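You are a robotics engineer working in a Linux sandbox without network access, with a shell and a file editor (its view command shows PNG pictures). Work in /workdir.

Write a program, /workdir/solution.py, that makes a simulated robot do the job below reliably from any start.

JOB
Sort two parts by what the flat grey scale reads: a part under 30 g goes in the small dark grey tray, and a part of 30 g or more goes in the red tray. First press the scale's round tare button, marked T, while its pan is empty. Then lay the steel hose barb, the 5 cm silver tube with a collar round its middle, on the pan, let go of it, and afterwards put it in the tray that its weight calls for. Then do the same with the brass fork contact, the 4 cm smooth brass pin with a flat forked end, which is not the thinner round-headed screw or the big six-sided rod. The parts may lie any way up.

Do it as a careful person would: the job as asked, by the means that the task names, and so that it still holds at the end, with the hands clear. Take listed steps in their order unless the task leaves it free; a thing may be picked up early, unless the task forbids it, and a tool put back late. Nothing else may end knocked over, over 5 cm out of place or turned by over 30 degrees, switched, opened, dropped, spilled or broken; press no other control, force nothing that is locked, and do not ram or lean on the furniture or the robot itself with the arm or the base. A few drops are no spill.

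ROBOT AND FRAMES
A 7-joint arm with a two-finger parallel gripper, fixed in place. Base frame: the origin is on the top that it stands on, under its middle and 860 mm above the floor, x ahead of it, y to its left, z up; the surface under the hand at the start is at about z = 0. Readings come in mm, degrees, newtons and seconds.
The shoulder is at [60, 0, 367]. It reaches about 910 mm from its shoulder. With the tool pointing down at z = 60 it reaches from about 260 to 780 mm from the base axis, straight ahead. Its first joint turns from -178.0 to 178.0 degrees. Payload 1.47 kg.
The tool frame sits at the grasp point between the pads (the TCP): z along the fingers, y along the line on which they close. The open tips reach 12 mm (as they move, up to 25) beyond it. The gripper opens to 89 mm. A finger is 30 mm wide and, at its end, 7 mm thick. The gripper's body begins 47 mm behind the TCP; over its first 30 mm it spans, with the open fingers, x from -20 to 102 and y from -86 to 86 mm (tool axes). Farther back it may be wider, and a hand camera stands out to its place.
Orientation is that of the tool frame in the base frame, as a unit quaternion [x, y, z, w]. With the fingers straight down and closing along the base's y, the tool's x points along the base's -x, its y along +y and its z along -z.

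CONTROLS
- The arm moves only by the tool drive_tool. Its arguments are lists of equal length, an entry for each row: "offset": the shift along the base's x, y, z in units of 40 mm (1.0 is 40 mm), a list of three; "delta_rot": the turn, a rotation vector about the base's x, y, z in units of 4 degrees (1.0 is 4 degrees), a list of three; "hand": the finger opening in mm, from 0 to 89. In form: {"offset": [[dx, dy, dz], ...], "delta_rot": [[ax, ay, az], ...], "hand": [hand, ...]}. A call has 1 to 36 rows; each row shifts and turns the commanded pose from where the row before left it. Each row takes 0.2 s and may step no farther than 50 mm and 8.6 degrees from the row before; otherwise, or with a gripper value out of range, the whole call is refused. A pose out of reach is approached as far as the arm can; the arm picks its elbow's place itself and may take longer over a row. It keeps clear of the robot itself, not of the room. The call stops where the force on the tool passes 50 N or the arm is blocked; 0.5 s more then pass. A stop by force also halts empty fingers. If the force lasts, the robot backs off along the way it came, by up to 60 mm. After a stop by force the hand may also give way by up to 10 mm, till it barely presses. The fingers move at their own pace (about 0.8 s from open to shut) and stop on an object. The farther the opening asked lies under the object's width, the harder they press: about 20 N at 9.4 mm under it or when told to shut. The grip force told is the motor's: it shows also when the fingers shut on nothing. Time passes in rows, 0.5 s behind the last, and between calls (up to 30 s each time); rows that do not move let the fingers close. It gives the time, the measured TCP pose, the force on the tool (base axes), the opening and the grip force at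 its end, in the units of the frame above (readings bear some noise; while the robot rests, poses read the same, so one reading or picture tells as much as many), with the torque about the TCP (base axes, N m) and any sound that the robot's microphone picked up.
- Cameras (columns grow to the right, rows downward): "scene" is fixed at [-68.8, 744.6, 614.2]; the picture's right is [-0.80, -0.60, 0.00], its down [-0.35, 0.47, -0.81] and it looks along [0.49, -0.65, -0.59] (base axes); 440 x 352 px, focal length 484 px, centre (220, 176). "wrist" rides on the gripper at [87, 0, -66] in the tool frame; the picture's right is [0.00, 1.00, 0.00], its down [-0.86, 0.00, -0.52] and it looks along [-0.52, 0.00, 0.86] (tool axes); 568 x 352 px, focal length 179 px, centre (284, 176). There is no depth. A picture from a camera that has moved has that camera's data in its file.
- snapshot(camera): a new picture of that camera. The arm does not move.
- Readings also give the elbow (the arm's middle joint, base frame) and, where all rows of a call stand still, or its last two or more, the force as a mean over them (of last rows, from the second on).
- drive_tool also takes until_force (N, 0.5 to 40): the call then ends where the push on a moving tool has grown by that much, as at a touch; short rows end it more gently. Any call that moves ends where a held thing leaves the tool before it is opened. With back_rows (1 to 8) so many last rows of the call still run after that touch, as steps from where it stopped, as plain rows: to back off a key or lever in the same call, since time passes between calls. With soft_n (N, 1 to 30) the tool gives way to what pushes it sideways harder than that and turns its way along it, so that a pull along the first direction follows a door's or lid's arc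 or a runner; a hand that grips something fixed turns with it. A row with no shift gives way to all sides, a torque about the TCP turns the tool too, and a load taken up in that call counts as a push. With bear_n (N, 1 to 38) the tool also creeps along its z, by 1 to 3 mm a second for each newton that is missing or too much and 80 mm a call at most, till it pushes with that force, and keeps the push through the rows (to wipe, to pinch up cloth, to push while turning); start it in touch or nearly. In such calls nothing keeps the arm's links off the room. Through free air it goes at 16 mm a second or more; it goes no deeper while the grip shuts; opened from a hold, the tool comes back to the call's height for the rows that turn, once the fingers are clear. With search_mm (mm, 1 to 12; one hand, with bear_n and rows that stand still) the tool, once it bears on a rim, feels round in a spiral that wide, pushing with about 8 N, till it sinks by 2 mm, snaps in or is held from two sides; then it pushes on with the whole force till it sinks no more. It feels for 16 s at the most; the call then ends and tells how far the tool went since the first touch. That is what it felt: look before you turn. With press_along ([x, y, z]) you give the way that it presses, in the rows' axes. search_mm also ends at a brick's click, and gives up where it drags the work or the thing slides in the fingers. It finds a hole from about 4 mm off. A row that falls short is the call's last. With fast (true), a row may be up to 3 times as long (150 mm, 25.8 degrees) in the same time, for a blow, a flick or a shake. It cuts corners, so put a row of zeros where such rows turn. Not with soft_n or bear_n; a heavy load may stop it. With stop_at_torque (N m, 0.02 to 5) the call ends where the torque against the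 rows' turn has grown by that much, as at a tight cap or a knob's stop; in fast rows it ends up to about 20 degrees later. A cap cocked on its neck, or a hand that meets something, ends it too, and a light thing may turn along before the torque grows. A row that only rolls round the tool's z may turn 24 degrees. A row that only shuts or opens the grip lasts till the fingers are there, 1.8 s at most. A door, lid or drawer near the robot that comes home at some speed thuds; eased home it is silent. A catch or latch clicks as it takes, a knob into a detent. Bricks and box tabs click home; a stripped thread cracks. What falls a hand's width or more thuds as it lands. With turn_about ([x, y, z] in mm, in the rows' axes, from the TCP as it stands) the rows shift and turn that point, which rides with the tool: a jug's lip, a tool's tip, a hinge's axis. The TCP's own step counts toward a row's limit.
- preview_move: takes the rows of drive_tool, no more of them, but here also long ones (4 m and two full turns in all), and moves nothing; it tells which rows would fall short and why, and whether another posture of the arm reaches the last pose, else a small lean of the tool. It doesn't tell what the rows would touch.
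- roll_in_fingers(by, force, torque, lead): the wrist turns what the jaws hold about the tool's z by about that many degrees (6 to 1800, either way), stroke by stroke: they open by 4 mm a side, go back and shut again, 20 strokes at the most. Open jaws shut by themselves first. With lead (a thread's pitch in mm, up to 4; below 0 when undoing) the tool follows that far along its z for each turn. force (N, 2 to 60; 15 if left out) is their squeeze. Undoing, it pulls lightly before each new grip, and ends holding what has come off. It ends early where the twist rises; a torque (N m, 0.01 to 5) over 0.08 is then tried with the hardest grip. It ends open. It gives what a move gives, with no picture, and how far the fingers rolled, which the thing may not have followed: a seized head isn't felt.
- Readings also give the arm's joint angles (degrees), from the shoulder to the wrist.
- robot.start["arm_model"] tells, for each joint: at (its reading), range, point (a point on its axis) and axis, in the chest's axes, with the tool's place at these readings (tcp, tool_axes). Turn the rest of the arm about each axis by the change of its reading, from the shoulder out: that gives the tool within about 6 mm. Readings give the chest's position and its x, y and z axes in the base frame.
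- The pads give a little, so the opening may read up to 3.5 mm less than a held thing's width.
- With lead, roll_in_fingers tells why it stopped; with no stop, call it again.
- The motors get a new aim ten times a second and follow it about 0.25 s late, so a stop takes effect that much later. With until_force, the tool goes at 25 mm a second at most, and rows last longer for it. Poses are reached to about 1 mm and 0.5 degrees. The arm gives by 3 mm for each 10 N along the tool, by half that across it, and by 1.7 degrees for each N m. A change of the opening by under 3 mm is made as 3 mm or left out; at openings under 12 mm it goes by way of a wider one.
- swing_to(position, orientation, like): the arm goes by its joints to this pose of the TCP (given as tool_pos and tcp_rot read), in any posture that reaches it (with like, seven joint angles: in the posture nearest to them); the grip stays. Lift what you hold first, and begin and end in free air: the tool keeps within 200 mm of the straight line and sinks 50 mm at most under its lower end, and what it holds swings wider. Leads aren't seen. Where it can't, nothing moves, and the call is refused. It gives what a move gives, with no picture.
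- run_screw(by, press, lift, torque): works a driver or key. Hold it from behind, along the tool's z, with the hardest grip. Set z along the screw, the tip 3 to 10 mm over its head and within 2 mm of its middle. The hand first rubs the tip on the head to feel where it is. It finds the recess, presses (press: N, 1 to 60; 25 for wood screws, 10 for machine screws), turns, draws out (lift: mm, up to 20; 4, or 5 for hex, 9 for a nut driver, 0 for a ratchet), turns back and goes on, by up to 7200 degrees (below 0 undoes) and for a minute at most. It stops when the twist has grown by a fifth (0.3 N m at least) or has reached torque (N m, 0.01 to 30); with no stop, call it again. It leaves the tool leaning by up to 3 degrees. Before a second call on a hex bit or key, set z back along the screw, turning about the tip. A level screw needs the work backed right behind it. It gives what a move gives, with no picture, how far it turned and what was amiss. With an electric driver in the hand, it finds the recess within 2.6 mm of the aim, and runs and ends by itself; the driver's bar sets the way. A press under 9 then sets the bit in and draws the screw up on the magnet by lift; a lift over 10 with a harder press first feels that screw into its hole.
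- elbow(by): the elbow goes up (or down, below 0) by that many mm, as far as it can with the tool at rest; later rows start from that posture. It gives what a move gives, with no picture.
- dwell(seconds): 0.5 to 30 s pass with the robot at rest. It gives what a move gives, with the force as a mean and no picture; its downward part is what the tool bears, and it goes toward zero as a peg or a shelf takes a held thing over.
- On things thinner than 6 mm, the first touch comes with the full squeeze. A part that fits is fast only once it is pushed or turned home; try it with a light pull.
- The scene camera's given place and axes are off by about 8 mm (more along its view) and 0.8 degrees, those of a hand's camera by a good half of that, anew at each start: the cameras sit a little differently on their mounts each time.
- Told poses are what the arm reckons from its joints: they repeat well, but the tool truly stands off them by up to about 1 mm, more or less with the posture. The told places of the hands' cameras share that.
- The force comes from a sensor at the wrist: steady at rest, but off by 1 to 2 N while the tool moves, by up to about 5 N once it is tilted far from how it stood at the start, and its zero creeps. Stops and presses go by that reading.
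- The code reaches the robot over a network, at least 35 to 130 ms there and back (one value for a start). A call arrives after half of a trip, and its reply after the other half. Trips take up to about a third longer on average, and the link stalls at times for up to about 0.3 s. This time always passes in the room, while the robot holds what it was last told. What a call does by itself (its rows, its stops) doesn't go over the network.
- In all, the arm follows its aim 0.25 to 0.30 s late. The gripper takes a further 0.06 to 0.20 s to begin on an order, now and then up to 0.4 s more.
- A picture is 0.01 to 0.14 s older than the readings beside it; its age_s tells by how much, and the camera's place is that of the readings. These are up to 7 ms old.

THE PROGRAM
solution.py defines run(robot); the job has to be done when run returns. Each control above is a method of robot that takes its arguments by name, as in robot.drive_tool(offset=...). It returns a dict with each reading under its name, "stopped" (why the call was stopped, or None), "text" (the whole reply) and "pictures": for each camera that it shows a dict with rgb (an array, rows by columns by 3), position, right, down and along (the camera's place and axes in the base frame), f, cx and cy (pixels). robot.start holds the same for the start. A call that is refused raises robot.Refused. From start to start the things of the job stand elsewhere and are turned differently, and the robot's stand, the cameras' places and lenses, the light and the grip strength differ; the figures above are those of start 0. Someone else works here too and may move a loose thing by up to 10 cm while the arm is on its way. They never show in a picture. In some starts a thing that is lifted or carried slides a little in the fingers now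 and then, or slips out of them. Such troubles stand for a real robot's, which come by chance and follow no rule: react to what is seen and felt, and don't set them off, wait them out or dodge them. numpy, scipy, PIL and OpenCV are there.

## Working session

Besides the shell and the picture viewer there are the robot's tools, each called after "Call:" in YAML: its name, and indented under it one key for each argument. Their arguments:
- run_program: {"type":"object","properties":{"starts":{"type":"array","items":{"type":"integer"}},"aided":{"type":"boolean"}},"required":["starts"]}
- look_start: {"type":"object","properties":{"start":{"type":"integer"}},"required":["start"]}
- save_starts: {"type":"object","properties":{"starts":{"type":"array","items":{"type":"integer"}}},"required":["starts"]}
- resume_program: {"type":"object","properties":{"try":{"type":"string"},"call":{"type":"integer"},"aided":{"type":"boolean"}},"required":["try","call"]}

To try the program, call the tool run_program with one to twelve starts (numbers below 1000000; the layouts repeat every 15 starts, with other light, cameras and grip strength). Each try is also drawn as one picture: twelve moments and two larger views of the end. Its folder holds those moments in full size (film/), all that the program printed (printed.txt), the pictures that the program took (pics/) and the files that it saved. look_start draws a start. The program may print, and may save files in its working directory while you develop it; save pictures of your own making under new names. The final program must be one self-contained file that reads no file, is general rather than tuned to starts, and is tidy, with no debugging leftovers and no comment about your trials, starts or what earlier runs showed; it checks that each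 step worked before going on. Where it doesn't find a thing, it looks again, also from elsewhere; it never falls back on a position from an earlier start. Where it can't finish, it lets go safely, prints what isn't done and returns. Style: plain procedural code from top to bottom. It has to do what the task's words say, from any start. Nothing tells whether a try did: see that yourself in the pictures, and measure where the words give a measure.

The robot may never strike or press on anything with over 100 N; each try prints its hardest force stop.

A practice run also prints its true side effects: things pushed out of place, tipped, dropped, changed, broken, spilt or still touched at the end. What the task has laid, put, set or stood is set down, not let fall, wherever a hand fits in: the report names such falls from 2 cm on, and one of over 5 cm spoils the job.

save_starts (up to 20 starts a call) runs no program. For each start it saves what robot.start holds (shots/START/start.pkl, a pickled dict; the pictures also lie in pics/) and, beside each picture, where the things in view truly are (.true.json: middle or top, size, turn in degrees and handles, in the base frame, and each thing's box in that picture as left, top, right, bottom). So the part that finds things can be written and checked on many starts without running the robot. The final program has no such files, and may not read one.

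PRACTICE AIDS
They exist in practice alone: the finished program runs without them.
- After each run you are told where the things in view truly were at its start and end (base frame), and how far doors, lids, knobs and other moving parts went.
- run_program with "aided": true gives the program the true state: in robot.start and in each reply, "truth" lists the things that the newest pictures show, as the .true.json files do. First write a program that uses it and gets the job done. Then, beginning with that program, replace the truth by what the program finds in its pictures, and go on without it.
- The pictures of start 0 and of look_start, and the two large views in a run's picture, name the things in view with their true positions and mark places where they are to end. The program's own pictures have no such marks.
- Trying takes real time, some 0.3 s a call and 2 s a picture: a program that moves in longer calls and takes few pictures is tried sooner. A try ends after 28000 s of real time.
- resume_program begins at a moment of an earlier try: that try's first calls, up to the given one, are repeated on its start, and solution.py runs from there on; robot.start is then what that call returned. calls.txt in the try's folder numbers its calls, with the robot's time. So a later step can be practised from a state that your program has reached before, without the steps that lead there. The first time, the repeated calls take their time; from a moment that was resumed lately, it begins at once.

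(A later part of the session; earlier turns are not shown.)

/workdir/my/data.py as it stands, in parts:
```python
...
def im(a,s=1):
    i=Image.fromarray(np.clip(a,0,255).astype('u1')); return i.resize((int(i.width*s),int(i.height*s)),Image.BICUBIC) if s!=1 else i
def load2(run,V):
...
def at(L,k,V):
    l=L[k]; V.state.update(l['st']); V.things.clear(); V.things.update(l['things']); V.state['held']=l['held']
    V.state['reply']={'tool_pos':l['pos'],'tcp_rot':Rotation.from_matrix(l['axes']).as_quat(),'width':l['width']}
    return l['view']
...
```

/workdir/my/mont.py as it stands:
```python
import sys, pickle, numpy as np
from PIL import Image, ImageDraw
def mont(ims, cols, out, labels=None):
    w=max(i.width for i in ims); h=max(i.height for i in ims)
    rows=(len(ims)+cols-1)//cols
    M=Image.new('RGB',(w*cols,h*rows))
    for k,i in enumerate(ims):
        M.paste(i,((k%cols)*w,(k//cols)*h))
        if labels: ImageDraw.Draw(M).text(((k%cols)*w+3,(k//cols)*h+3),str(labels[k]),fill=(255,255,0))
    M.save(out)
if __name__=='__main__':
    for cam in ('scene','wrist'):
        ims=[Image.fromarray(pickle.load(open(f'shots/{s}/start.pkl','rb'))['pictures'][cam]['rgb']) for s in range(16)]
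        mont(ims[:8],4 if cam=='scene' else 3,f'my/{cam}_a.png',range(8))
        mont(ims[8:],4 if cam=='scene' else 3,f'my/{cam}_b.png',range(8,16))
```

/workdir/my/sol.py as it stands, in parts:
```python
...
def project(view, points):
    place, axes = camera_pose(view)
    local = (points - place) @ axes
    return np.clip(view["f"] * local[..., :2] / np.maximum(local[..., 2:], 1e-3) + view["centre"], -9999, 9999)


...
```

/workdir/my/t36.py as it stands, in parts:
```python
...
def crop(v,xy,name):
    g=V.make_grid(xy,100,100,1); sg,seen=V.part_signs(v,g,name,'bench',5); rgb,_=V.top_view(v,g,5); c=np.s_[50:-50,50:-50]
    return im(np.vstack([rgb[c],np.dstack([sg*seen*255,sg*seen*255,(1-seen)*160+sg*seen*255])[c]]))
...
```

Call:
run_program:
  starts: [126,112,113,114,115,116,117,118]

```text
start 126: the program ran to its end; ended at 339 s after 211 calls; force stops 0; side effects: none; picture: runs/025_start126/film.png
truly, at the start (base frame, mm): parts scale tare button middle [275.0, 411.0, 19.0], slid to -0.0 (shut 0.0, open 2.0); steel hose barb middle [286.0, 215.0, 9.0], turned -135.0 degrees; parts scale pan top [387.0, 376.0, 18.0], turned -135.0 degrees; count tray top [325.0, 105.0, 4.0], turned -22.0 degrees; brass fork contact middle [551.0, 325.0, 6.0], turned -135.0 degrees; reject tray top [673.0, 65.0, 4.0], turned -63.0 degrees; pen middle [648.0, 306.0, 5.0], turned -131.0 degrees; batch card middle [694.0, 253.0, 0.0], turned -131.0 degrees; parts scale middle [375.0, 389.0, 9.0], turned -135.0 degrees; brass nozzle middle [706.0, 427.0, 11.0], turned 45.0 degrees; power switch of the dryer middle [497.0, 62.0, 150.0], turned to 9.0 degrees (shut 9.0, open -9.0); brass nozzle middle [724.0, 444.0, 11.0], turned -87.0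 degrees; green tray for passed parts middle [707.0, 460.0, 11.0], turned -135.0 degrees; brass nozzle middle [747.0, 468.0, 11.0], turned 119.0 degrees; red tray for rejects middle [673.0, 65.0, 11.0], turned -63.0 degrees; lever of the compression tester middle [784.0, 74.0, 335.0], turned to -0.0 degrees (shut 0.0, open 110.0)
truly, at the end (base frame, mm): parts scale tare button middle [275.0, 411.0, 19.0], slid to -0.0 (shut 0.0, open 2.0); steel hose barb middle [316.0, 109.0, 13.0], turned 56.0 degrees; parts scale pan top [387.0, 376.0, 18.0], turned -135.0 degrees; count tray top [325.0, 106.0, 4.0], turned -22.0 degrees; brass fork contact middle [662.0, 70.0, 10.0], turned -67.0 degrees; reject tray top [673.0, 65.0, 4.0], turned -63.0 degrees; power switch of the dryer middle [497.0, 62.0, 150.0], turned to 9.0 degrees (shut 9.0, open -9.0); zero key of the tester middle [735.0, 193.0, 217.0], slid to -0.0 (shut 0.0, open 2.0); heat dial of the dryer middle [392.0, -34.0, 155.0], turned to -90.0 degrees (shut -90.0, open 90.0); parts scale middle [375.0, 389.0, 9.0], turned -135.0 degrees; grey counting tray middle [325.0, 106.0, 9.0], turned -22.0 degrees; ram of the tester middle [774.0, 159.0, 238.0], slid to -0.0 (shut 0.0, open 76.0); pen middle [648.0, 306.0, 5.0], turned -131.0 degrees; drawer of the parts dryer middle [444.0, -41.0, 59.0], slid to 0.0 (shut 0.0, open 160.0); start key of the dryer middle [351.0, -89.0, 152.0], slid to -0.0 (shut 0.0, open 2.0); lever of the compression tester middle [784.0, 74.0, 335.0], turned to -0.0 degrees (shut 0.0, open 110.0)
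truly, parts that move: parts scale tare button slides from 0 (shut) to 2 (open) mm: -0 at the start, -0 to 1.4 on the way, -0 at the end; power switch of the dryer turns from 9 (shut) to -9 (open) degrees: 9 at the start, 9 to 9 on the way, 9 at the end; lever of the compression tester turns from 0 (shut) to 110 (open) degrees: -0 at the start, -0 to -0 on the way, -0 at the end; heat dial of the dryer turns from -90 (shut) to 90 (open) degrees: -90 at the start, -90 to -90 on the way, -90 at the end; start key of the dryer slides from 0 (shut) to 2 (open) mm: -0 at the start, -0 to -0 on the way, -0 at the end; drawer of the parts dryer slides from 0 (shut) to 160 (open) mm: 0 at the start, 0 to 0 on the way, 0 at the end; zero key of the tester slides from 0 (shut) to 2 (open) mm: -0 at the start, -0 to -0 on the way, -0 at the end; ram of the tester slides from 0 (shut) to 76 (open) mm: -0 at the start, -0 to -0 on the way, -0 at the end
The hose barb weighs 24 g.
Trying again: the grey tray doesn't show where it was.
The hose barb lies in the grey tray.
The fork contact weighs 36 g.
Trying again: the fork contact slipped out of the fingers.
Trying again: the fork contact slipped out of the fingers.
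The fork contact lies in the red tray.
time 338.7 pictures 45

start 112: the program ran to its end; ended at 226 s after 168 calls; force stops 0; side effects: none; picture: runs/025_start112/film.png
truly, at the start (base frame, mm): parts scale tare button middle [275.0, 411.0, 19.0], slid to -0.0 (shut 0.0, open 2.0); steel hose barb middle [286.0, 215.0, 9.0], turned -135.0 degrees; parts scale pan top [387.0, 376.0, 18.0], turned -135.0 degrees; count tray top [334.0, 138.0, 4.0], turned 92.0 degrees; brass fork contact middle [552.0, 325.0, 6.0], turned -135.0 degrees; reject tray top [495.0, 191.0, 4.0], turned -176.0 degrees; parts scale middle [375.0, 389.0, 9.0], turned -135.0 degrees; threaded nickel sleeve middle [466.0, 169.0, 12.0], turned -156.0 degrees; power switch of the dryer middle [497.0, 62.0, 150.0], turned to 9.0 degrees (shut 9.0, open -9.0); red tray for rejects middle [495.0, 191.0, 11.0], turned -176.0 degrees; grey counting tray middle [334.0, 138.0, 9.0], turned 92.0 degrees; vice jaw middle [113.0, 311.0, 70.0], slid to 0.0 (shut 0.0, open 80.0); heat dial of the dryer middle [392.0, -34.0, 155.0], turned to -90.0 degrees (shut -90.0, open 90.0); pen middle [648.0, 306.0, 5.0], turned -131.0 degrees; vice screw bar middle [60.0, 364.0, 46.0], turned to 0.0 degrees (shut 0.0, open 200.0); drawer of the parts dryer middle [444.0, -41.0, 59.0], slid to 0.0 (shut 0.0, open 160.0)
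truly, at the end (base frame, mm): parts scale tare button middle [275.0, 411.0, 19.0], slid to -0.0 (shut 0.0, open 2.0); steel hose barb middle [336.0, 135.0, 13.0], turned -88.0 degrees; parts scale pan top [387.0, 376.0, 18.0], turned -135.0 degrees; count tray top [335.0, 138.0, 4.0], turned 92.0 degrees; brass fork contact middle [506.0, 197.0, 10.0], turned -81.0 degrees; reject tray top [495.0, 191.0, 4.0], turned -176.0 degrees; parts scale middle [375.0, 389.0, 9.0], turned -135.0 degrees; power switch of the dryer middle [497.0, 62.0, 150.0], turned to 9.0 degrees (shut 9.0, open -9.0); threaded nickel sleeve middle [466.0, 169.0, 12.0], turned -156.0 degrees; red tray for rejects middle [495.0, 191.0, 11.0], turned -176.0 degrees; grey counting tray middle [335.0, 138.0, 9.0], turned 92.0 degrees; vice jaw middle [113.0, 311.0, 70.0], slid to 0.0 (shut 0.0, open 80.0); heat dial of the dryer middle [392.0, -34.0, 155.0], turned to -90.0 degrees (shut -90.0, open 90.0); pen middle [648.0, 306.0, 5.0], turned -131.0 degrees; start key of the dryer middle [351.0, -89.0, 152.0], slid to -0.0 (shut 0.0, open 2.0); vice screw bar middle [60.0, 364.0, 46.0], turned to 0.0 degrees (shut 0.0, open 200.0)
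truly, parts that move: parts scale tare button slides from 0 (shut) to 2 (open) mm: -0 at the start, -0 to 1.4 on the way, -0 at the end; power switch of the dryer turns from 9 (shut) to -9 (open) degrees: 9 at the start, 9 to 9 on the way, 9 at the end; vice jaw slides from 0 (shut) to 80 (open) mm: 0 at the start, 0 to 0 on the way, 0 at the end; heat dial of the dryer turns from -90 (shut) to 90 (open) degrees: -90 at the start, -90 to -90 on the way, -90 at the end; vice screw bar turns from 0 (shut) to 200 (open) degrees: 0 at the start, 0 to 0 on the way, 0 at the end; drawer of the parts dryer slides from 0 (shut) to 160 (open) mm: 0 at the start, 0 to 0 on the way, 0 at the end; ram of the tester slides from 0 (shut) to 76 (open) mm: -0 at the start, -0 to -0 on the way, -0 at the end; start key of the dryer slides from 0 (shut) to 2 (open) mm: -0 at the start, -0 to -0 on the way, -0 at the end
The hose barb weighs 25 g.
The hose barb lies in the grey tray.
The fork contact weighs 36 g.
The fork contact lies in the red tray.
time 226.1 pictures 38

start 113: the program ran to its end; ended at 238 s after 166 calls; force stops 0; side effects: none; picture: runs/025_start113/film.png
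truly, at the start (base frame, mm): parts scale tare button middle [346.0, 482.0, 19.0], slid to -0.0 (shut 0.0, open 2.0); steel hose barb middle [357.0, 286.0, 9.0], turned -135.0 degrees; parts scale pan top [458.0, 447.0, 18.0], turned -135.0 degrees; count tray top [454.0, 161.0, 4.0], turned 66.0 degrees; brass fork contact middle [622.0, 396.0, 6.0], turned -135.0 degrees; reject tray top [618.0, 229.0, 4.0], turned 148.0 degrees; vice jaw middle [183.0, 382.0, 70.0], slid to 0.0 (shut 0.0, open 80.0); vice screw bar middle [131.0, 435.0, 46.0], turned to 0.0 degrees (shut 0.0, open 200.0); grey counting tray middle [454.0, 161.0, 9.0], turned 66.0 degrees; heat dial of the dryer middle [462.0, 37.0, 155.0], turned to -90.0 degrees (shut -90.0, open 90.0); parts scale middle [445.0, 460.0, 9.0], turned -135.0 degrees; power switch of the dryer middle [567.0, 133.0, 150.0], turned to 9.0 degrees (shut 9.0, open -9.0); start key of the dryer middle [422.0, -19.0, 152.0], slid to -0.0 (shut 0.0, open 2.0); drawer of the parts dryer middle [515.0, 30.0, 59.0], slid to 0.0 (shut 0.0, open 160.0); red tray for rejects middle [618.0, 229.0, 11.0], turned 148.0 degrees; parts dryer middle [576.0, -31.0, 103.0], turned -135.0 degrees
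truly, at the end (base frame, mm): parts scale tare button middle [346.0, 482.0, 19.0], slid to -0.0 (shut 0.0, open 2.0); steel hose barb middle [452.0, 160.0, 13.0], turned -55.0 degrees; parts scale pan top [458.0, 447.0, 18.0], turned -135.0 degrees; count tray top [454.0, 161.0, 4.0], turned 66.0 degrees; brass fork contact middle [628.0, 222.0, 10.0], turned -103.0 degrees; reject tray top [618.0, 229.0, 4.0], turned 148.0 degrees; power switch of the dryer middle [567.0, 133.0, 150.0], turned to 9.0 degrees (shut 9.0, open -9.0); heat dial of the dryer middle [462.0, 37.0, 155.0], turned to -90.0 degrees (shut -90.0, open 90.0); vice jaw middle [183.0, 382.0, 70.0], slid to 0.0 (shut 0.0, open 80.0); grey counting tray middle [454.0, 161.0, 9.0], turned 66.0 degrees; parts scale middle [445.0, 460.0, 9.0], turned -135.0 degrees; threaded nickel sleeve middle [582.0, 228.0, 12.0], turned 168.0 degrees; start key of the dryer middle [422.0, -19.0, 152.0], slid to -0.0 (shut 0.0, open 2.0); red tray for rejects middle [618.0, 229.0, 11.0], turned 148.0 degrees; drawer of the parts dryer middle [515.0, 30.0, 59.0], slid to 0.0 (shut 0.0, open 160.0); vice screw bar middle [131.0, 435.0, 46.0], turned to 0.0 degrees (shut 0.0, open 200.0)
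truly, parts that move: parts scale tare button slides from 0 (shut) to 2 (open) mm: -0 at the start, -0 to 1.4 on the way, -0 at the end; vice jaw slides from 0 (shut) to 80 (open) mm: 0 at the start, 0 to 0 on the way, 0 at the end; vice screw bar turns from 0 (shut) to 200 (open) degrees: 0 at the start, 0 to 0 on the way, 0 at the end; heat dial of the dryer turns from -90 (shut) to 90 (open) degrees: -90 at the start, -90 to -90 on the way, -90 at the end; power switch of the dryer turns from 9 (shut) to -9 (open) degrees: 9 at the start, 9 to 9 on the way, 9 at the end; start key of the dryer slides from 0 (shut) to 2 (open) mm: -0 at the start, -0 to -0 on the way, -0 at the end; drawer of the parts dryer slides from 0 (shut) to 160 (open) mm: 0 at the start, 0 to 0 on the way, 0 at the end; lever of the compression tester turns from 0 (shut) to 110 (open) degrees: -0 at the start, -0 to -0 on the way, -0 at the end
The hose barb weighs 25 g.
The hose barb lies in the grey tray.
The fork contact weighs 36 g.
The fork contact lies in the red tray.
time 237.8 pictures 36

start 114: the program ran to its end; ended at 255 s after 163 calls; force stops 0; side effects: none; picture: runs/025_start114/film.png
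truly, at the start (base frame, mm): parts scale tare button middle [275.0, 411.0, 19.0], slid to -0.0 (shut 0.0, open 2.0); steel hose barb middle [286.0, 215.0, 9.0], turned -135.0 degrees; parts scale pan top [387.0, 376.0, 18.0], turned -135.0 degrees; count tray top [329.0, 40.0, 4.0], turned 42.0 degrees; brass fork contact middle [551.0, 325.0, 6.0], turned -135.0 degrees; reject tray top [523.0, 180.0, 4.0], turned 33.0 degrees; power switch of the dryer middle [497.0, 62.0, 150.0], turned to 9.0 degrees (shut 9.0, open -9.0); heat dial of the dryer middle [392.0, -34.0, 155.0], turned to -90.0 degrees (shut -90.0, open 90.0); start key of the dryer middle [351.0, -89.0, 152.0], slid to -0.0 (shut 0.0, open 2.0); parts dryer middle [505.0, -102.0, 103.0], turned -135.0 degrees; drawer of the parts dryer middle [444.0, -41.0, 59.0], slid to 0.0 (shut 0.0, open 160.0); grey counting tray middle [329.0, 40.0, 9.0], turned 42.0 degrees; red tray for rejects middle [523.0, 180.0, 11.0], turned 33.0 degrees; threaded nickel sleeve middle [538.0, 213.0, 12.0], turned 53.0 degrees; zero key of the tester middle [735.0, 193.0, 217.0], slid to -0.0 (shut 0.0, open 2.0); ram of the tester middle [774.0, 159.0, 238.0], slid to -0.0 (shut 0.0, open 76.0)
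truly, at the end (base frame, mm): parts scale tare button middle [275.0, 411.0, 19.0], slid to -0.0 (shut 0.0, open 2.0); steel hose barb middle [331.0, 43.0, 13.0], turned 16.0 degrees; parts scale pan top [387.0, 376.0, 18.0], turned -135.0 degrees; count tray top [329.0, 40.0, 4.0], turned 42.0 degrees; brass fork contact middle [513.0, 174.0, 10.0], turned -133.0 degrees; reject tray top [523.0, 180.0, 4.0], turned 33.0 degrees; power switch of the dryer middle [497.0, 62.0, 150.0], turned to 9.0 degrees (shut 9.0, open -9.0); parts scale middle [375.0, 389.0, 9.0], turned -135.0 degrees; threaded nickel sleeve middle [538.0, 213.0, 12.0], turned 53.0 degrees; red tray for rejects middle [523.0, 180.0, 11.0], turned 33.0 degrees; zero key of the tester middle [735.0, 193.0, 217.0], slid to -0.0 (shut 0.0, open 2.0); heat dial of the dryer middle [392.0, -34.0, 155.0], turned to -90.0 degrees (shut -90.0, open 90.0); vice jaw middle [113.0, 311.0, 70.0], slid to 0.0 (shut 0.0, open 80.0); pen middle [648.0, 306.0, 5.0], turned -131.0 degrees; grey counting tray middle [329.0, 40.0, 9.0], turned 42.0 degrees; ram of the tester middle [774.0, 159.0, 238.0], slid to -0.0 (shut 0.0, open 76.0)
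truly, parts that move: parts scale tare button slides from 0 (shut) to 2 (open) mm: -0 at the start, -0 to 1.4 on the way, -0 at the end; power switch of the dryer turns from 9 (shut) to -9 (open) degrees: 9 at the start, 9 to 9 on the way, 9 at the end; heat dial of the dryer turns from -90 (shut) to 90 (open) degrees: -90 at the start, -90 to -90 on the way, -90 at the end; start key of the dryer slides from 0 (shut) to 2 (open) mm: -0 at the start, -0 to -0 on the way, -0 at the end; drawer of the parts dryer slides from 0 (shut) to 160 (open) mm: 0 at the start, 0 to 0 on the way, 0 at the end; zero key of the tester slides from 0 (shut) to 2 (open) mm: -0 at the start, -0 to -0 on the way, -0 at the end; ram of the tester slides from 0 (shut) to 76 (open) mm: -0 at the start, -0 to -0 on the way, -0 at the end; bottom right small parts cabinet drawer slides from 0 (shut) to 125 (open) mm: 0 at the start, 0 to 0 on the way, 0 at the end
The hose barb weighs 25 g.
The hose barb lies in the grey tray.
The fork contact weighs 36 g.
The fork contact lies in the red tray.
time 255.0 pictures 36

start 115: the program ran to its end; ended at 262 s after 187 calls; force stops 0; side effects: none; picture: runs/025_start115/film.png
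truly, at the start (base frame, mm): parts scale tare button middle [275.0, 411.0, 19.0], slid to -0.0 (shut 0.0, open 2.0); steel hose barb middle [286.0, 215.0, 9.0], turned -135.0 degrees; parts scale pan top [387.0, 376.0, 18.0], turned -135.0 degrees; count tray top [348.0, 164.0, 4.0], turned -21.0 degrees; brass fork contact middle [552.0, 325.0, 6.0], turned -135.0 degrees; reject tray top [556.0, 168.0, 4.0], turned 104.0 degrees; power switch of the dryer middle [497.0, 62.0, 150.0], turned to 9.0 degrees (shut 9.0, open -9.0); zero key of the tester middle [735.0, 193.0, 217.0], slid to -0.0 (shut 0.0, open 2.0); heat dial of the dryer middle [392.0, -34.0, 155.0], turned to -90.0 degrees (shut -90.0, open 90.0); red tray for rejects middle [556.0, 168.0, 11.0], turned 104.0 degrees; grey counting tray middle [348.0, 164.0, 9.0], turned -21.0 degrees; ram of the tester middle [774.0, 159.0, 238.0], slid to -0.0 (shut 0.0, open 76.0); parts scale middle [375.0, 389.0, 9.0], turned -135.0 degrees; pen middle [648.0, 306.0, 5.0], turned -131.0 degrees; lever of the compression tester middle [784.0, 74.0, 335.0], turned to -0.0 degrees (shut 0.0, open 110.0); drawer of the parts dryer middle [444.0, -41.0, 59.0], slid to 0.0 (shut 0.0, open 160.0)
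truly, at the end (base frame, mm): parts scale tare button middle [275.0, 411.0, 19.0], slid to -0.0 (shut 0.0, open 2.0); steel hose barb middle [340.0, 167.0, 13.0], turned -21.0 degrees; parts scale pan top [387.0, 376.0, 18.0], turned -135.0 degrees; count tray top [348.0, 164.0, 4.0], turned -21.0 degrees; brass fork contact middle [562.0, 155.0, 10.0], turned -75.0 degrees; reject tray top [556.0, 168.0, 4.0], turned 104.0 degrees; power switch of the dryer middle [497.0, 62.0, 150.0], turned to 9.0 degrees (shut 9.0, open -9.0); parts scale middle [375.0, 389.0, 9.0], turned -135.0 degrees; grey counting tray middle [348.0, 164.0, 9.0], turned -21.0 degrees; threaded nickel sleeve middle [529.0, 193.0, 12.0], turned 124.0 degrees; red tray for rejects middle [556.0, 168.0, 11.0], turned 104.0 degrees; heat dial of the dryer middle [392.0, -34.0, 155.0], turned to -90.0 degrees (shut -90.0, open 90.0); vice jaw middle [113.0, 311.0, 70.0], slid to 0.0 (shut 0.0, open 80.0); pen middle [648.0, 306.0, 5.0], turned -131.0 degrees; ram of the tester middle [774.0, 159.0, 238.0], slid to -0.0 (shut 0.0, open 76.0); drawer of the parts dryer middle [444.0, -41.0, 59.0], slid to 0.0 (shut 0.0, open 160.0)
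truly, parts that move: parts scale tare button slides from 0 (shut) to 2 (open) mm: -0 at the start, -0 to 1.3 on the way, -0 at the end; power switch of the dryer turns from 9 (shut) to -9 (open) degrees: 9 at the start, 9 to 9 on the way, 9 at the end; zero key of the tester slides from 0 (shut) to 2 (open) mm: -0 at the start, -0 to -0 on the way, -0 at the end; heat dial of the dryer turns from -90 (shut) to 90 (open) degrees: -90 at the start, -90 to -90 on the way, -90 at the end; ram of the tester slides from 0 (shut) to 76 (open) mm: -0 at the start, -0 to -0 on the way, -0 at the end; lever of the compression tester turns from 0 (shut) to 110 (open) degrees: -0 at the start, -0 to -0 on the way, -0 at the end; drawer of the parts dryer slides from 0 (shut) to 160 (open) mm: 0 at the start, 0 to 0 on the way, 0 at the end; start key of the dryer slides from 0 (shut) to 2 (open) mm: -0 at the start, -0 to -0 on the way, -0 at the end
Trying again: the hose barb doesn't show where it was.
The hose barb weighs 25 g.
The hose barb lies in the grey tray.
The fork contact weighs 36 g.
The fork contact lies in the red tray.
time 262.1 pictures 43

start 116: the program ran to its end; ended at 516 s after 351 calls; force stops 0; side effects: none; picture: runs/025_start116/film.png
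truly, at the start (base frame, mm): parts scale tare button middle [310.0, 446.0, 19.0], slid to -0.0 (shut 0.0, open 2.0); steel hose barb middle [322.0, 251.0, 9.0], turned -135.0 degrees; parts scale pan top [423.0, 412.0, 18.0], turned -135.0 degrees; count tray top [468.0, 214.0, 4.0], turned -45.0 degrees; brass fork contact middle [587.0, 361.0, 6.0], turned -135.0 degrees; reject tray top [610.0, 183.0, 4.0], turned -136.0 degrees; power switch of the dryer middle [532.0, 97.0, 150.0], turned to 9.0 degrees (shut 9.0, open -9.0); heat dial of the dryer middle [427.0, 1.0, 155.0], turned to -90.0 degrees (shut -90.0, open 90.0); grey counting tray middle [468.0, 214.0, 9.0], turned -45.0 degrees; zero key of the tester middle [770.0, 228.0, 217.0], slid to -0.0 (shut 0.0, open 2.0); red tray for rejects middle [610.0, 183.0, 11.0], turned -136.0 degrees; drawer of the parts dryer middle [479.0, -6.0, 59.0], slid to 0.0 (shut 0.0, open 160.0); start key of the dryer middle [386.0, -54.0, 152.0], slid to -0.0 (shut 0.0, open 2.0); ram of the tester middle [810.0, 195.0, 238.0], slid to -0.0 (shut 0.0, open 76.0); parts dryer middle [540.0, -66.0, 103.0], turned -135.0 degrees; parts scale middle [410.0, 424.0, 9.0], turned -135.0 degrees
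truly, at the end (base frame, mm): parts scale tare button middle [310.0, 446.0, 19.0], slid to -0.0 (shut 0.0, open 2.0); steel hose barb middle [470.0, 210.0, 13.0], turned -47.0 degrees; parts scale pan top [423.0, 412.0, 18.0], turned -135.0 degrees; count tray top [468.0, 214.0, 4.0], turned -45.0 degrees; brass fork contact middle [621.0, 196.0, 24.0], turned 142.0 degrees; reject tray top [610.0, 183.0, 4.0], turned -136.0 degrees; power switch of the dryer middle [532.0, 97.0, 150.0], turned to 9.0 degrees (shut 9.0, open -9.0); grey counting tray middle [468.0, 214.0, 9.0], turned -45.0 degrees; parts scale middle [410.0, 424.0, 9.0], turned -135.0 degrees; heat dial of the dryer middle [427.0, 1.0, 155.0], turned to -90.0 degrees (shut -90.0, open 90.0); vice jaw middle [148.0, 347.0, 70.0], slid to 0.0 (shut 0.0, open 80.0); red tray for rejects middle [610.0, 183.0, 11.0], turned -136.0 degrees; start key of the dryer middle [386.0, -54.0, 152.0], slid to -0.0 (shut 0.0, open 2.0); threaded nickel sleeve middle [603.0, 148.0, 12.0], turned -116.0 degrees; zero key of the tester middle [770.0, 228.0, 217.0], slid to -0.0 (shut 0.0, open 2.0); drawer of the parts dryer middle [479.0, -6.0, 59.0], slid to 0.0 (shut 0.0, open 160.0)
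truly, parts that move: parts scale tare button slides from 0 (shut) to 2 (open) mm: -0 at the start, -0 to 1.4 on the way, -0 at the end; power switch of the dryer turns from 9 (shut) to -9 (open) degrees: 9 at the start, 9 to 9 on the way, 9 at the end; heat dial of the dryer turns from -90 (shut) to 90 (open) degrees: -90 at the start, -90 to -90 on the way, -90 at the end; zero key of the tester slides from 0 (shut) to 2 (open) mm: -0 at the start, -0 to -0 on the way, -0 at the end; drawer of the parts dryer slides from 0 (shut) to 160 (open) mm: 0 at the start, 0 to 0 on the way, 0 at the end; start key of the dryer slides from 0 (shut) to 2 (open) mm: -0 at the start, -0 to -0 on the way, -0 at the end; ram of the tester slides from 0 (shut) to 76 (open) mm: -0 at the start, -0 to -0 on the way, -0 at the end; vice jaw slides from 0 (shut) to 80 (open) mm: 0 at the start, 0 to 0 on the way, 0 at the end
The hose barb weighs 25 g.
The hose barb lies in the grey tray.
Trying again: the fork contact slipped out of the fingers.
The fork contact weighs 36 g.
Trying again: the fork contact slipped out of the fingers.
Trying again: the red tray doesn't show where it was.
Stopped: the fork contact was not found. Not done: weigh and sort the fork contact.
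time 516.0 pictures 84

start 117: the program ran to its end; ended at 229 s after 163 calls; force stops 0; side effects: none; picture: runs/025_start117/film.png
truly, at the start (base frame, mm): parts scale tare button middle [275.0, 411.0, 19.0], slid to -0.0 (shut 0.0, open 2.0); steel hose barb middle [286.0, 215.0, 9.0], turned -135.0 degrees; parts scale pan top [387.0, 376.0, 18.0], turned -135.0 degrees; count tray top [298.0, 35.0, 4.0], turned -150.0 degrees; brass fork contact middle [551.0, 325.0, 6.0], turned -135.0 degrees; reject tray top [497.0, 248.0, 4.0], turned -129.0 degrees; red tray for rejects middle [497.0, 248.0, 11.0], turned -129.0 degrees; pen middle [648.0, 306.0, 5.0], turned -131.0 degrees; threaded nickel sleeve middle [493.0, 212.0, 12.0], turned -109.0 degrees; batch card middle [694.0, 253.0, 0.0], turned -131.0 degrees; power switch of the dryer middle [497.0, 62.0, 150.0], turned to 9.0 degrees (shut 9.0, open -9.0); brass nozzle middle [706.0, 427.0, 11.0], turned 45.0 degrees; parts scale middle [375.0, 389.0, 9.0], turned -135.0 degrees; brass nozzle middle [724.0, 444.0, 11.0], turned -87.0 degrees; green tray for passed parts middle [707.0, 460.0, 11.0], turned -135.0 degrees; brass nozzle middle [747.0, 468.0, 11.0], turned 119.0 degrees
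truly, at the end (base frame, mm): parts scale tare button middle [275.0, 411.0, 19.0], slid to -0.0 (shut 0.0, open 2.0); steel hose barb middle [290.0, 30.0, 13.0], turned -149.0 degrees; parts scale pan top [387.0, 376.0, 18.0], turned -135.0 degrees; count tray top [298.0, 35.0, 4.0], turned -150.0 degrees; brass fork contact middle [503.0, 256.0, 10.0], turned -128.0 degrees; reject tray top [497.0, 248.0, 4.0], turned -129.0 degrees; parts scale middle [375.0, 389.0, 9.0], turned -135.0 degrees; power switch of the dryer middle [497.0, 62.0, 150.0], turned to 9.0 degrees (shut 9.0, open -9.0); red tray for rejects middle [497.0, 248.0, 11.0], turned -129.0 degrees; threaded nickel sleeve middle [493.0, 212.0, 12.0], turned -109.0 degrees; vice jaw middle [113.0, 311.0, 70.0], slid to 0.0 (shut 0.0, open 80.0); heat dial of the dryer middle [392.0, -34.0, 155.0], turned to -90.0 degrees (shut -90.0, open 90.0); pen middle [648.0, 306.0, 5.0], turned -131.0 degrees; vice screw bar middle [60.0, 364.0, 46.0], turned to 0.0 degrees (shut 0.0, open 200.0); grey counting tray middle [298.0, 35.0, 9.0], turned -150.0 degrees; batch card middle [694.0, 253.0, 0.0], turned -131.0 degrees
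truly, parts that move: parts scale tare button slides from 0 (shut) to 2 (open) mm: -0 at the start, -0 to 1.4 on the way, -0 at the end; power switch of the dryer turns from 9 (shut) to -9 (open) degrees: 9 at the start, 9 to 9 on the way, 9 at the end; heat dial of the dryer turns from -90 (shut) to 90 (open) degrees: -90 at the start, -90 to -90 on the way, -90 at the end; start key of the dryer slides from 0 (shut) to 2 (open) mm: -0 at the start, -0 to -0 on the way, -0 at the end; drawer of the parts dryer slides from 0 (shut) to 160 (open) mm: 0 at the start, 0 to 0 on the way, 0 at the end; zero key of the tester slides from 0 (shut) to 2 (open) mm: -0 at the start, -0 to -0 on the way, -0 at the end; ram of the tester slides from 0 (shut) to 76 (open) mm: -0 at the start, -0 to -0 on the way, -0 at the end; lever of the compression tester turns from 0 (shut) to 110 (open) degrees: -0 at the start, -0 to -0 on the way, -0 at the end
The hose barb weighs 25 g.
The hose barb lies in the grey tray.
The fork contact weighs 36 g.
The fork contact lies in the red tray.
time 229.3 pictures 36

start 118: the program ran to its end; ended at 244 s after 165 calls; force stops 0; side effects: none; picture: runs/025_start118/film.png
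truly, at the start (base frame, mm): parts scale tare button middle [310.0, 446.0, 19.0], slid to -0.0 (shut 0.0, open 2.0); steel hose barb middle [322.0, 251.0, 9.0], turned -135.0 degrees; parts scale pan top [423.0, 412.0, 18.0], turned -135.0 degrees; count tray top [391.0, 145.0, 4.0], turned -89.0 degrees; brass fork contact middle [587.0, 361.0, 6.0], turned -135.0 degrees; reject tray top [503.0, 230.0, 4.0], turned 119.0 degrees; vice jaw middle [148.0, 347.0, 70.0], slid to 0.0 (shut 0.0, open 80.0); vice screw bar middle [95.0, 400.0, 46.0], turned to 0.0 degrees (shut 0.0, open 200.0); parts scale middle [410.0, 424.0, 9.0], turned -135.0 degrees; grey counting tray middle [391.0, 145.0, 9.0], turned -89.0 degrees; threaded nickel sleeve middle [471.0, 246.0, 12.0], turned 139.0 degrees; red tray for rejects middle [503.0, 230.0, 11.0], turned 119.0 degrees; heat dial of the dryer middle [427.0, 1.0, 155.0], turned to -90.0 degrees (shut -90.0, open 90.0); power switch of the dryer middle [532.0, 97.0, 150.0], turned to 9.0 degrees (shut 9.0, open -9.0); start key of the dryer middle [386.0, -54.0, 152.0], slid to -0.0 (shut 0.0, open 2.0)
truly, at the end (base frame, mm): parts scale tare button middle [310.0, 446.0, 19.0], slid to -0.0 (shut 0.0, open 2.0); steel hose barb middle [394.0, 140.0, 13.0], turned -91.0 degrees; parts scale pan top [423.0, 412.0, 18.0], turned -135.0 degrees; count tray top [391.0, 145.0, 4.0], turned -89.0 degrees; brass fork contact middle [511.0, 221.0, 10.0], turned -146.0 degrees; reject tray top [503.0, 230.0, 4.0], turned 119.0 degrees; power switch of the dryer middle [532.0, 97.0, 150.0], turned to 9.0 degrees (shut 9.0, open -9.0); threaded nickel sleeve middle [471.0, 246.0, 12.0], turned 139.0 degrees; parts scale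 middle [410.0, 424.0, 9.0], turned -135.0 degrees; red tray for rejects middle [503.0, 230.0, 11.0], turned 119.0 degrees; vice jaw middle [148.0, 347.0, 70.0], slid to 0.0 (shut 0.0, open 80.0); grey counting tray middle [391.0, 145.0, 9.0], turned -89.0 degrees; heat dial of the dryer middle [427.0, 1.0, 155.0], turned to -90.0 degrees (shut -90.0, open 90.0); start key of the dryer middle [386.0, -54.0, 152.0], slid to -0.0 (shut 0.0, open 2.0); vice screw bar middle [95.0, 400.0, 46.0], turned to 0.0 degrees (shut 0.0, open 200.0); drawer of the parts dryer middle [479.0, -6.0, 59.0], slid to 0.0 (shut 0.0, open 160.0)
truly, parts that move: parts scale tare button slides from 0 (shut) to 2 (open) mm: -0 at the start, -0 to 1.4 on the way, -0 at the end; vice jaw slides from 0 (shut) to 80 (open) mm: 0 at the start, 0 to 0 on the way, 0 at the end; vice screw bar turns from 0 (shut) to 200 (open) degrees: 0 at the start, 0 to 0 on the way, 0 at the end; heat dial of the dryer turns from -90 (shut) to 90 (open) degrees: -90 at the start, -90 to -90 on the way, -90 at the end; power switch of the dryer turns from 9 (shut) to -9 (open) degrees: 9 at the start, 9 to 9 on the way, 9 at the end; start key of the dryer slides from 0 (shut) to 2 (open) mm: -0 at the start, -0 to -0 on the way, -0 at the end; drawer of the parts dryer slides from 0 (shut) to 160 (open) mm: 0 at the start, 0 to 0 on the way, 0 at the end; zero key of the tester slides from 0 (shut) to 2 (open) mm: -0 at the start, -0 to -0 on the way, -0 at the end
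The hose barb weighs 25 g.
The hose barb lies in the grey tray.
The fork contact weighs 36 g.
The fork contact lies in the red tray.
time 243.8 pictures 37
```

```bash
cd /workdir/my; awk '/weighs 36/{on=1} on' ../runs/025_start116/trace.txt | grep -vE "^ *[0-9.]+ drive" | sed -E 's/ E \[.*\] J \[[^]]*\]//; s/F \[[^]]*\]//; s/STOP stopped in row ([0-9]+): the/S\1/' | cut -c1-100 | awk '/picture/{p=$3; next} /FIND/{print "#" p, $0; next} !/ at /||n<36{print; n++}' | head -75
```

```text
 211.0 PRINT The fork contact weighs 36 g.
 211.0 PLAN_GRIP ['fork contact'] [426. 411.  45.  50.] open 34 w 12 cost 5 sq (0.1s)
 214.3   at [425.4, 411.2, 110.4] yaw 50 w 34.0   
 215.1   at [424.8, 411.2, 100.0] yaw 51 w 34.0   
 216.1   at [425.9, 410.7, 98.9] yaw 50 w 34.0   
#35  216.1 FIND_PART ['fork contact'] 0.70 [424.7 411. ] 44 scale (0.3s)
 217.3   at [425.9, 410.7, 98.9] yaw 50 w 34.0   
 221.8   at [425.6, 411.1, 43.7] yaw 50 w 34.0   
 222.9   at [425.7, 411.0, 43.5] yaw 50 w 13.2   
 224.3   at [426.2, 411.0, 66.9] yaw 50 w 13.2   
 227.4   at [548.9, 251.0, 68.2] yaw -31 w 0.0  S12 held thing left the tool; the commanded pose is 
 227.4 PRINT Trying again: the fork contact slipped out of the fingers.
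 228.7   at [548.0, 250.8, 130.0] yaw -31 w 0.0   
 229.7   at [509.0, 274.9, 130.0] yaw -30 w 0.0   
 230.8   at [508.8, 275.1, 129.8] yaw -30 w 0.0   
#36  230.8 FIND_PART ['fork contact'] 0.40 [656.9 308. ] 53 bench (0.5s)
 234.4   at [629.3, 280.8, 130.1] yaw 45 w 0.0   
 235.5   at [629.6, 281.0, 130.1] yaw 45 w 0.0   
#37  235.5 FIND_PART ['fork contact'] 0.14 [528.9 290. ] 14 bench (0.3s)
 237.2   at [629.1, 281.1, 179.5] yaw 45 w 0.0   
 240.4   at [531.8, 267.7, 180.5] yaw 135 w 0.0   
 241.5   at [531.9, 267.7, 180.2] yaw 135 w 0.0   
#38  241.5 FIND_PART ['fork contact'] 0.19 [525.9 283. ] 162 bench (0.5s)
 249.2   at [547.4, 277.7, 180.3] yaw -90 w 0.0   
 250.3   at [547.2, 277.3, 180.2] yaw -90 w 0.0   
#39  250.3 FIND_PART ['fork contact'] 0.42 [520.9 296. ] 99 bench (0.5s)
 252.0   at [546.5, 276.3, 249.6] yaw -90 w 0.0   
 255.6   at [529.6, 297.9, 249.9] yaw 15 w 0.0   
 256.7   at [529.4, 298.1, 249.9] yaw 15 w 0.0   
#40  256.7 FIND_PART ['fork contact'] 0.23 [515.9 285. ] 33 bench (0.5s)
 261.0   at [558.4, 234.8, 249.6] yaw 120 w 0.0   
 262.4   at [557.8, 234.7, 159.4] yaw 120 w 0.0   
 263.5   at [557.8, 234.9, 159.8] yaw 120 w 0.0   
#41  263.5 FIND_PART ['fork contact'] 0.25 [654.9 308. ] 56 bench (0.5s)
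 267.6   at [408.1, 288.9, 160.5] yaw 36 w 0.0   
 269.2   at [407.2, 288.3, 299.9] yaw 35 w 0.0   
 272.4   at [282.4, 431.7, 378.2] yaw -55 w 0.0   
 273.5   at [282.7, 431.6, 378.4] yaw -55 w 0.0   
 274.6   at [314.9, 454.9, 378.3] yaw -55 w 0.0   
 275.6   at [314.9, 454.8, 378.5] yaw -55 w 0.0   
 276.8   at [259.9, 464.4, 378.3] yaw -55 w 0.0   
 277.9   at [258.8, 464.3, 378.3] yaw -55 w 0.0   
 280.5   at [417.9, 307.1, 377.7] yaw 5 w 0.0   
#53  304.8 FIND_BOX ['scale'] 0.78 [409.7 422.3] 315  (0.3s)
#53  304.8 FIND_BOX ['grey tray'] 0.82 [469.7 212.3] 136  (0.2s)
#53  304.8 FIND_BOX ['red tray'] 0.84 [613.  180.7] 44  (0.2s)
#53  304.8 FIND_PART ['fork contact'] 0.38 [725. 176.] 120 bench (1.9s)
#53  304.8 FIND_PART ['fork contact'] 0.21 [682. 494.] 62 bench (2.0s)
#53  304.8 FIND_PART ['fork contact'] 0.20 [755. 142.] 139 bench (2.0s)
#54  321.5 FIND_PART ['fork contact'] 0.22 [517.9 290. ] 157 bench (0.3s)
#55  326.5 FIND_PART ['fork contact'] 0.22 [525.9 283. ] 163 bench (0.3s)
#56  336.0 FIND_PART ['fork contact'] 0.48 [521.9 298. ] 84 bench (0.3s)
 336.0 PLAN_GRIP ['fork contact'] [522. 298.  27. -96.] open 34 w 12 cost 3 sq (0.1s)
#57  340.0 FIND_PART ['fork contact'] 0.69 [523.9 300. ] 82 bench (0.3s)
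#58  352.8 FIND_BOX ['red tray'] 0.83 [609.7 182.3] 44  (0.1s)
 352.8 PLAN_PLACE ['red tray'] [623.97620313 190.5661536   31.8        -46.        ] (0.4s)
#59  356.5 FIND_BOX ['red tray'] 0.21 [611.4 182.3] 43  (0.1s)
 356.5 PRINT Trying again: the red tray doesn't show where it was.
#60  360.2 FIND_BOX ['red tray'] 0.85 [609.7 182.3] 44  (0.1s)
 360.2 PLAN_PLACE ['red tray'] [615.44285124 187.88624584  31.8         59.        ] (0.5s)
#61  379.6 FIND_PART ['fork contact'] 0.25 [485.4 114.9] 21 bench (0.3s)
#62  385.2 FIND_PART ['fork contact'] 0.17 [616.7 191.3] 44 red tray (0.4s)
#63  390.9 FIND_PART ['fork contact'] 0.33 [723.4 175.9] 118 bench (0.3s)
#64  399.4 FIND_PART ['fork contact'] 0.21 [724.4 175.9] 115 bench (0.4s)
#65  410.9 FIND_PART ['fork contact'] 0.45 [726.4 174.9] 122 bench (0.3s)
#77  455.7 FIND_BOX ['scale'] 0.77 [411.4 422.3] 315  (0.2s)
#77  455.7 FIND_BOX ['grey tray'] 0.82 [469.7 212.3] 136  (0.2s)
#77  455.7 FIND_BOX ['red tray'] 0.83 [613.  180.7] 44  (0.1s)
#77  455.7 FIND_PART ['fork contact'] 0.41 [725. 175.] 123 bench (1.5s)
#77  455.7 FIND_PART ['fork contact'] 0.27 [684. 496.] 52 bench (1.5s)
#77  455.7 FIND_PART ['fork contact'] 0.17 [743. 429.] 11 bench (1.6s)
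#78  469.4 FIND_PART ['fork contact'] 0.15 [619.  199.7] 102 red tray (0.3s)
#79  474.6 FIND_PART ['fork contact'] 0.16 [617.  190.7] 56 red tray (0.3s)
#80  480.3 FIND_PART ['fork contact'] 0.19 [631.  189.7] 163 red tray (0.3s)
#81  488.5 FIND_PART ['fork contact'] 0.15 [615.  199.7] 22 red tray (0.2s)
```

```bash
cd /workdir/my; awk '$1>=336 && $1<=380' ../runs/025_start116/trace.txt | sed -E 's/ E \[.*\] J \[[^]]*\]//; s/STOP stopped in row ([0-9]+): the/S\1/' | cut -c1-100 | grep -E " at |PLAN"; cat > crop.py <<'E'
# crop.py start k,k,k x y [z] : enlarged raw crops round a place
from data import *
import sol as V
L=load2('*_start'+sys.argv[1],V); p=np.array([float(sys.argv[3]),float(sys.argv[4]),float(sys.argv[5]) if len(sys.argv)>5 else 8]); ims=[];tags=[]
for k in map(int,sys.argv[2].split(',')):
    v=at(L,k,V); u,w=V.project(v,p).round().astype(int); r=int(np.clip(60*179/np.linalg.norm(v['place']-p),25,80))
    ims.append(im(v['rgb']).crop((u-r,w-r,u+r,w+r)).resize((260,260),Image.BICUBIC)); tags.append(str(k))
mont(ims,5,'v.png',tags)
E
python3 crop.py 116 36,37,38,39,40,54,56,57 523 298; cp v.png v1.png; python3 crop.py 116 58,59,60,61,62,63,64 621 196 20; python3 -c "
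from PIL import Image
a,b=Image.open('v1.png'),Image.open('v.png'); W=Image.new('RGB',(a.width,a.height+b.height)); W.paste(a,(0,0)); W.paste(b,(0,a.height)); W.save('v.png')"
```

```text
 336.0   at [526.3, 260.3, 180.1] yaw -90 w 0.0 F [0.3, -0.3, 0.1]  
 336.0 PLAN_GRIP ['fork contact'] [522. 298.  27. -96.] open 34 w 12 cost 3 sq (0.1s)
 337.6   at [522.0, 298.4, 180.4] yaw -96 w 34.0 F [0.2, -0.1, -0.1]  
 338.9   at [521.7, 297.4, 80.8] yaw -96 w 34.0 F [0.2, 0.1, 0.2]  
 340.0   at [521.8, 297.4, 80.7] yaw -96 w 34.0 F [0.1, -0.1, 0.1]  
 341.2   at [521.8, 297.4, 80.6] yaw -96 w 34.0 F [-0.1, 0.1, 0.0]  
 345.6   at [522.2, 297.8, 27.8] yaw -96 w 34.0 F [0.2, 0.0, 0.2]  
 346.8   at [522.2, 297.8, 27.8] yaw -96 w 12.4 F [0.0, -0.2, 0.2]  
 348.4   at [520.8, 297.4, 68.7] yaw -96 w 12.4 F [0.2, -0.1, -0.4]  
 350.7   at [545.2, 260.7, 68.7] yaw -45 w 12.4 F [-0.2, -0.1, -0.3]  
 351.7   at [571.0, 222.9, 69.1] yaw -45 w 12.4 F [0.0, 0.3, -0.1]  
 352.8   at [570.9, 223.0, 68.9] yaw -45 w 12.4 F [-0.2, 0.1, -0.4]  
 352.8 PLAN_PLACE ['red tray'] [623.97620313 190.5661536   31.8        -46.        ] (0.4s)
 354.5   at [597.5, 207.0, 68.0] yaw -46 w 12.4 F [0.1, 0.1, -0.3]  
 355.5   at [624.5, 190.3, 69.8] yaw -46 w 12.4 F [0.2, 0.1, -0.1]  
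 356.5   at [624.0, 190.6, 69.7] yaw -46 w 12.4 F [0.2, -0.2, -0.2]  
 358.0   at [596.1, 207.1, 69.9] yaw -46 w 12.4 F [0.4, 0.1, -0.3]  
 359.1   at [566.6, 224.9, 69.0] yaw -45 w 12.4 F [0.1, -0.1, -0.4]  
 360.2   at [566.7, 225.0, 69.4] yaw -45 w 12.4 F [0.0, 0.0, -0.6]  
 360.2 PLAN_PLACE ['red tray'] [615.44285124 187.88624584  31.8         59.        ] (0.5s)
 363.0   at [567.1, 225.0, 70.0] yaw 7 w 12.4 F [0.1, -0.1, -0.4]  
 365.0   at [614.8, 188.2, 68.3] yaw 59 w 12.4 F [0.0, 0.0, -0.4]  
 367.6   at [616.0, 188.8, 39.9] yaw 59 w 12.4 F [0.2, -0.3, -0.1]  
 370.5   at [616.3, 187.2, 31.8] yaw 59 w 12.4 F [0.1, -0.1, 0.7] S11 force on the tool changed by a
 371.5   at [616.2, 187.2, 31.7] yaw 59 w 24.0 F [0.0, 0.0, 0.0]  
 373.3   at [615.0, 187.7, 88.1] yaw 59 w 24.0 F [-0.1, -0.1, -0.5]  
 374.5   at [615.4, 188.0, 130.0] yaw 59 w 0.0 F [0.0, 0.0, -0.2]  
 376.5   at [582.6, 220.6, 131.1] yaw 7 w 0.0 F [0.1, -0.4, -0.1]  
 378.5   at [581.8, 222.8, 129.7] yaw -45 w 0.0 F [-0.1, 0.2, -0.1]  
 379.6   at [581.7, 222.7, 129.5] yaw -45 w 0.0 F [0.1, -0.2, -0.1]  
```

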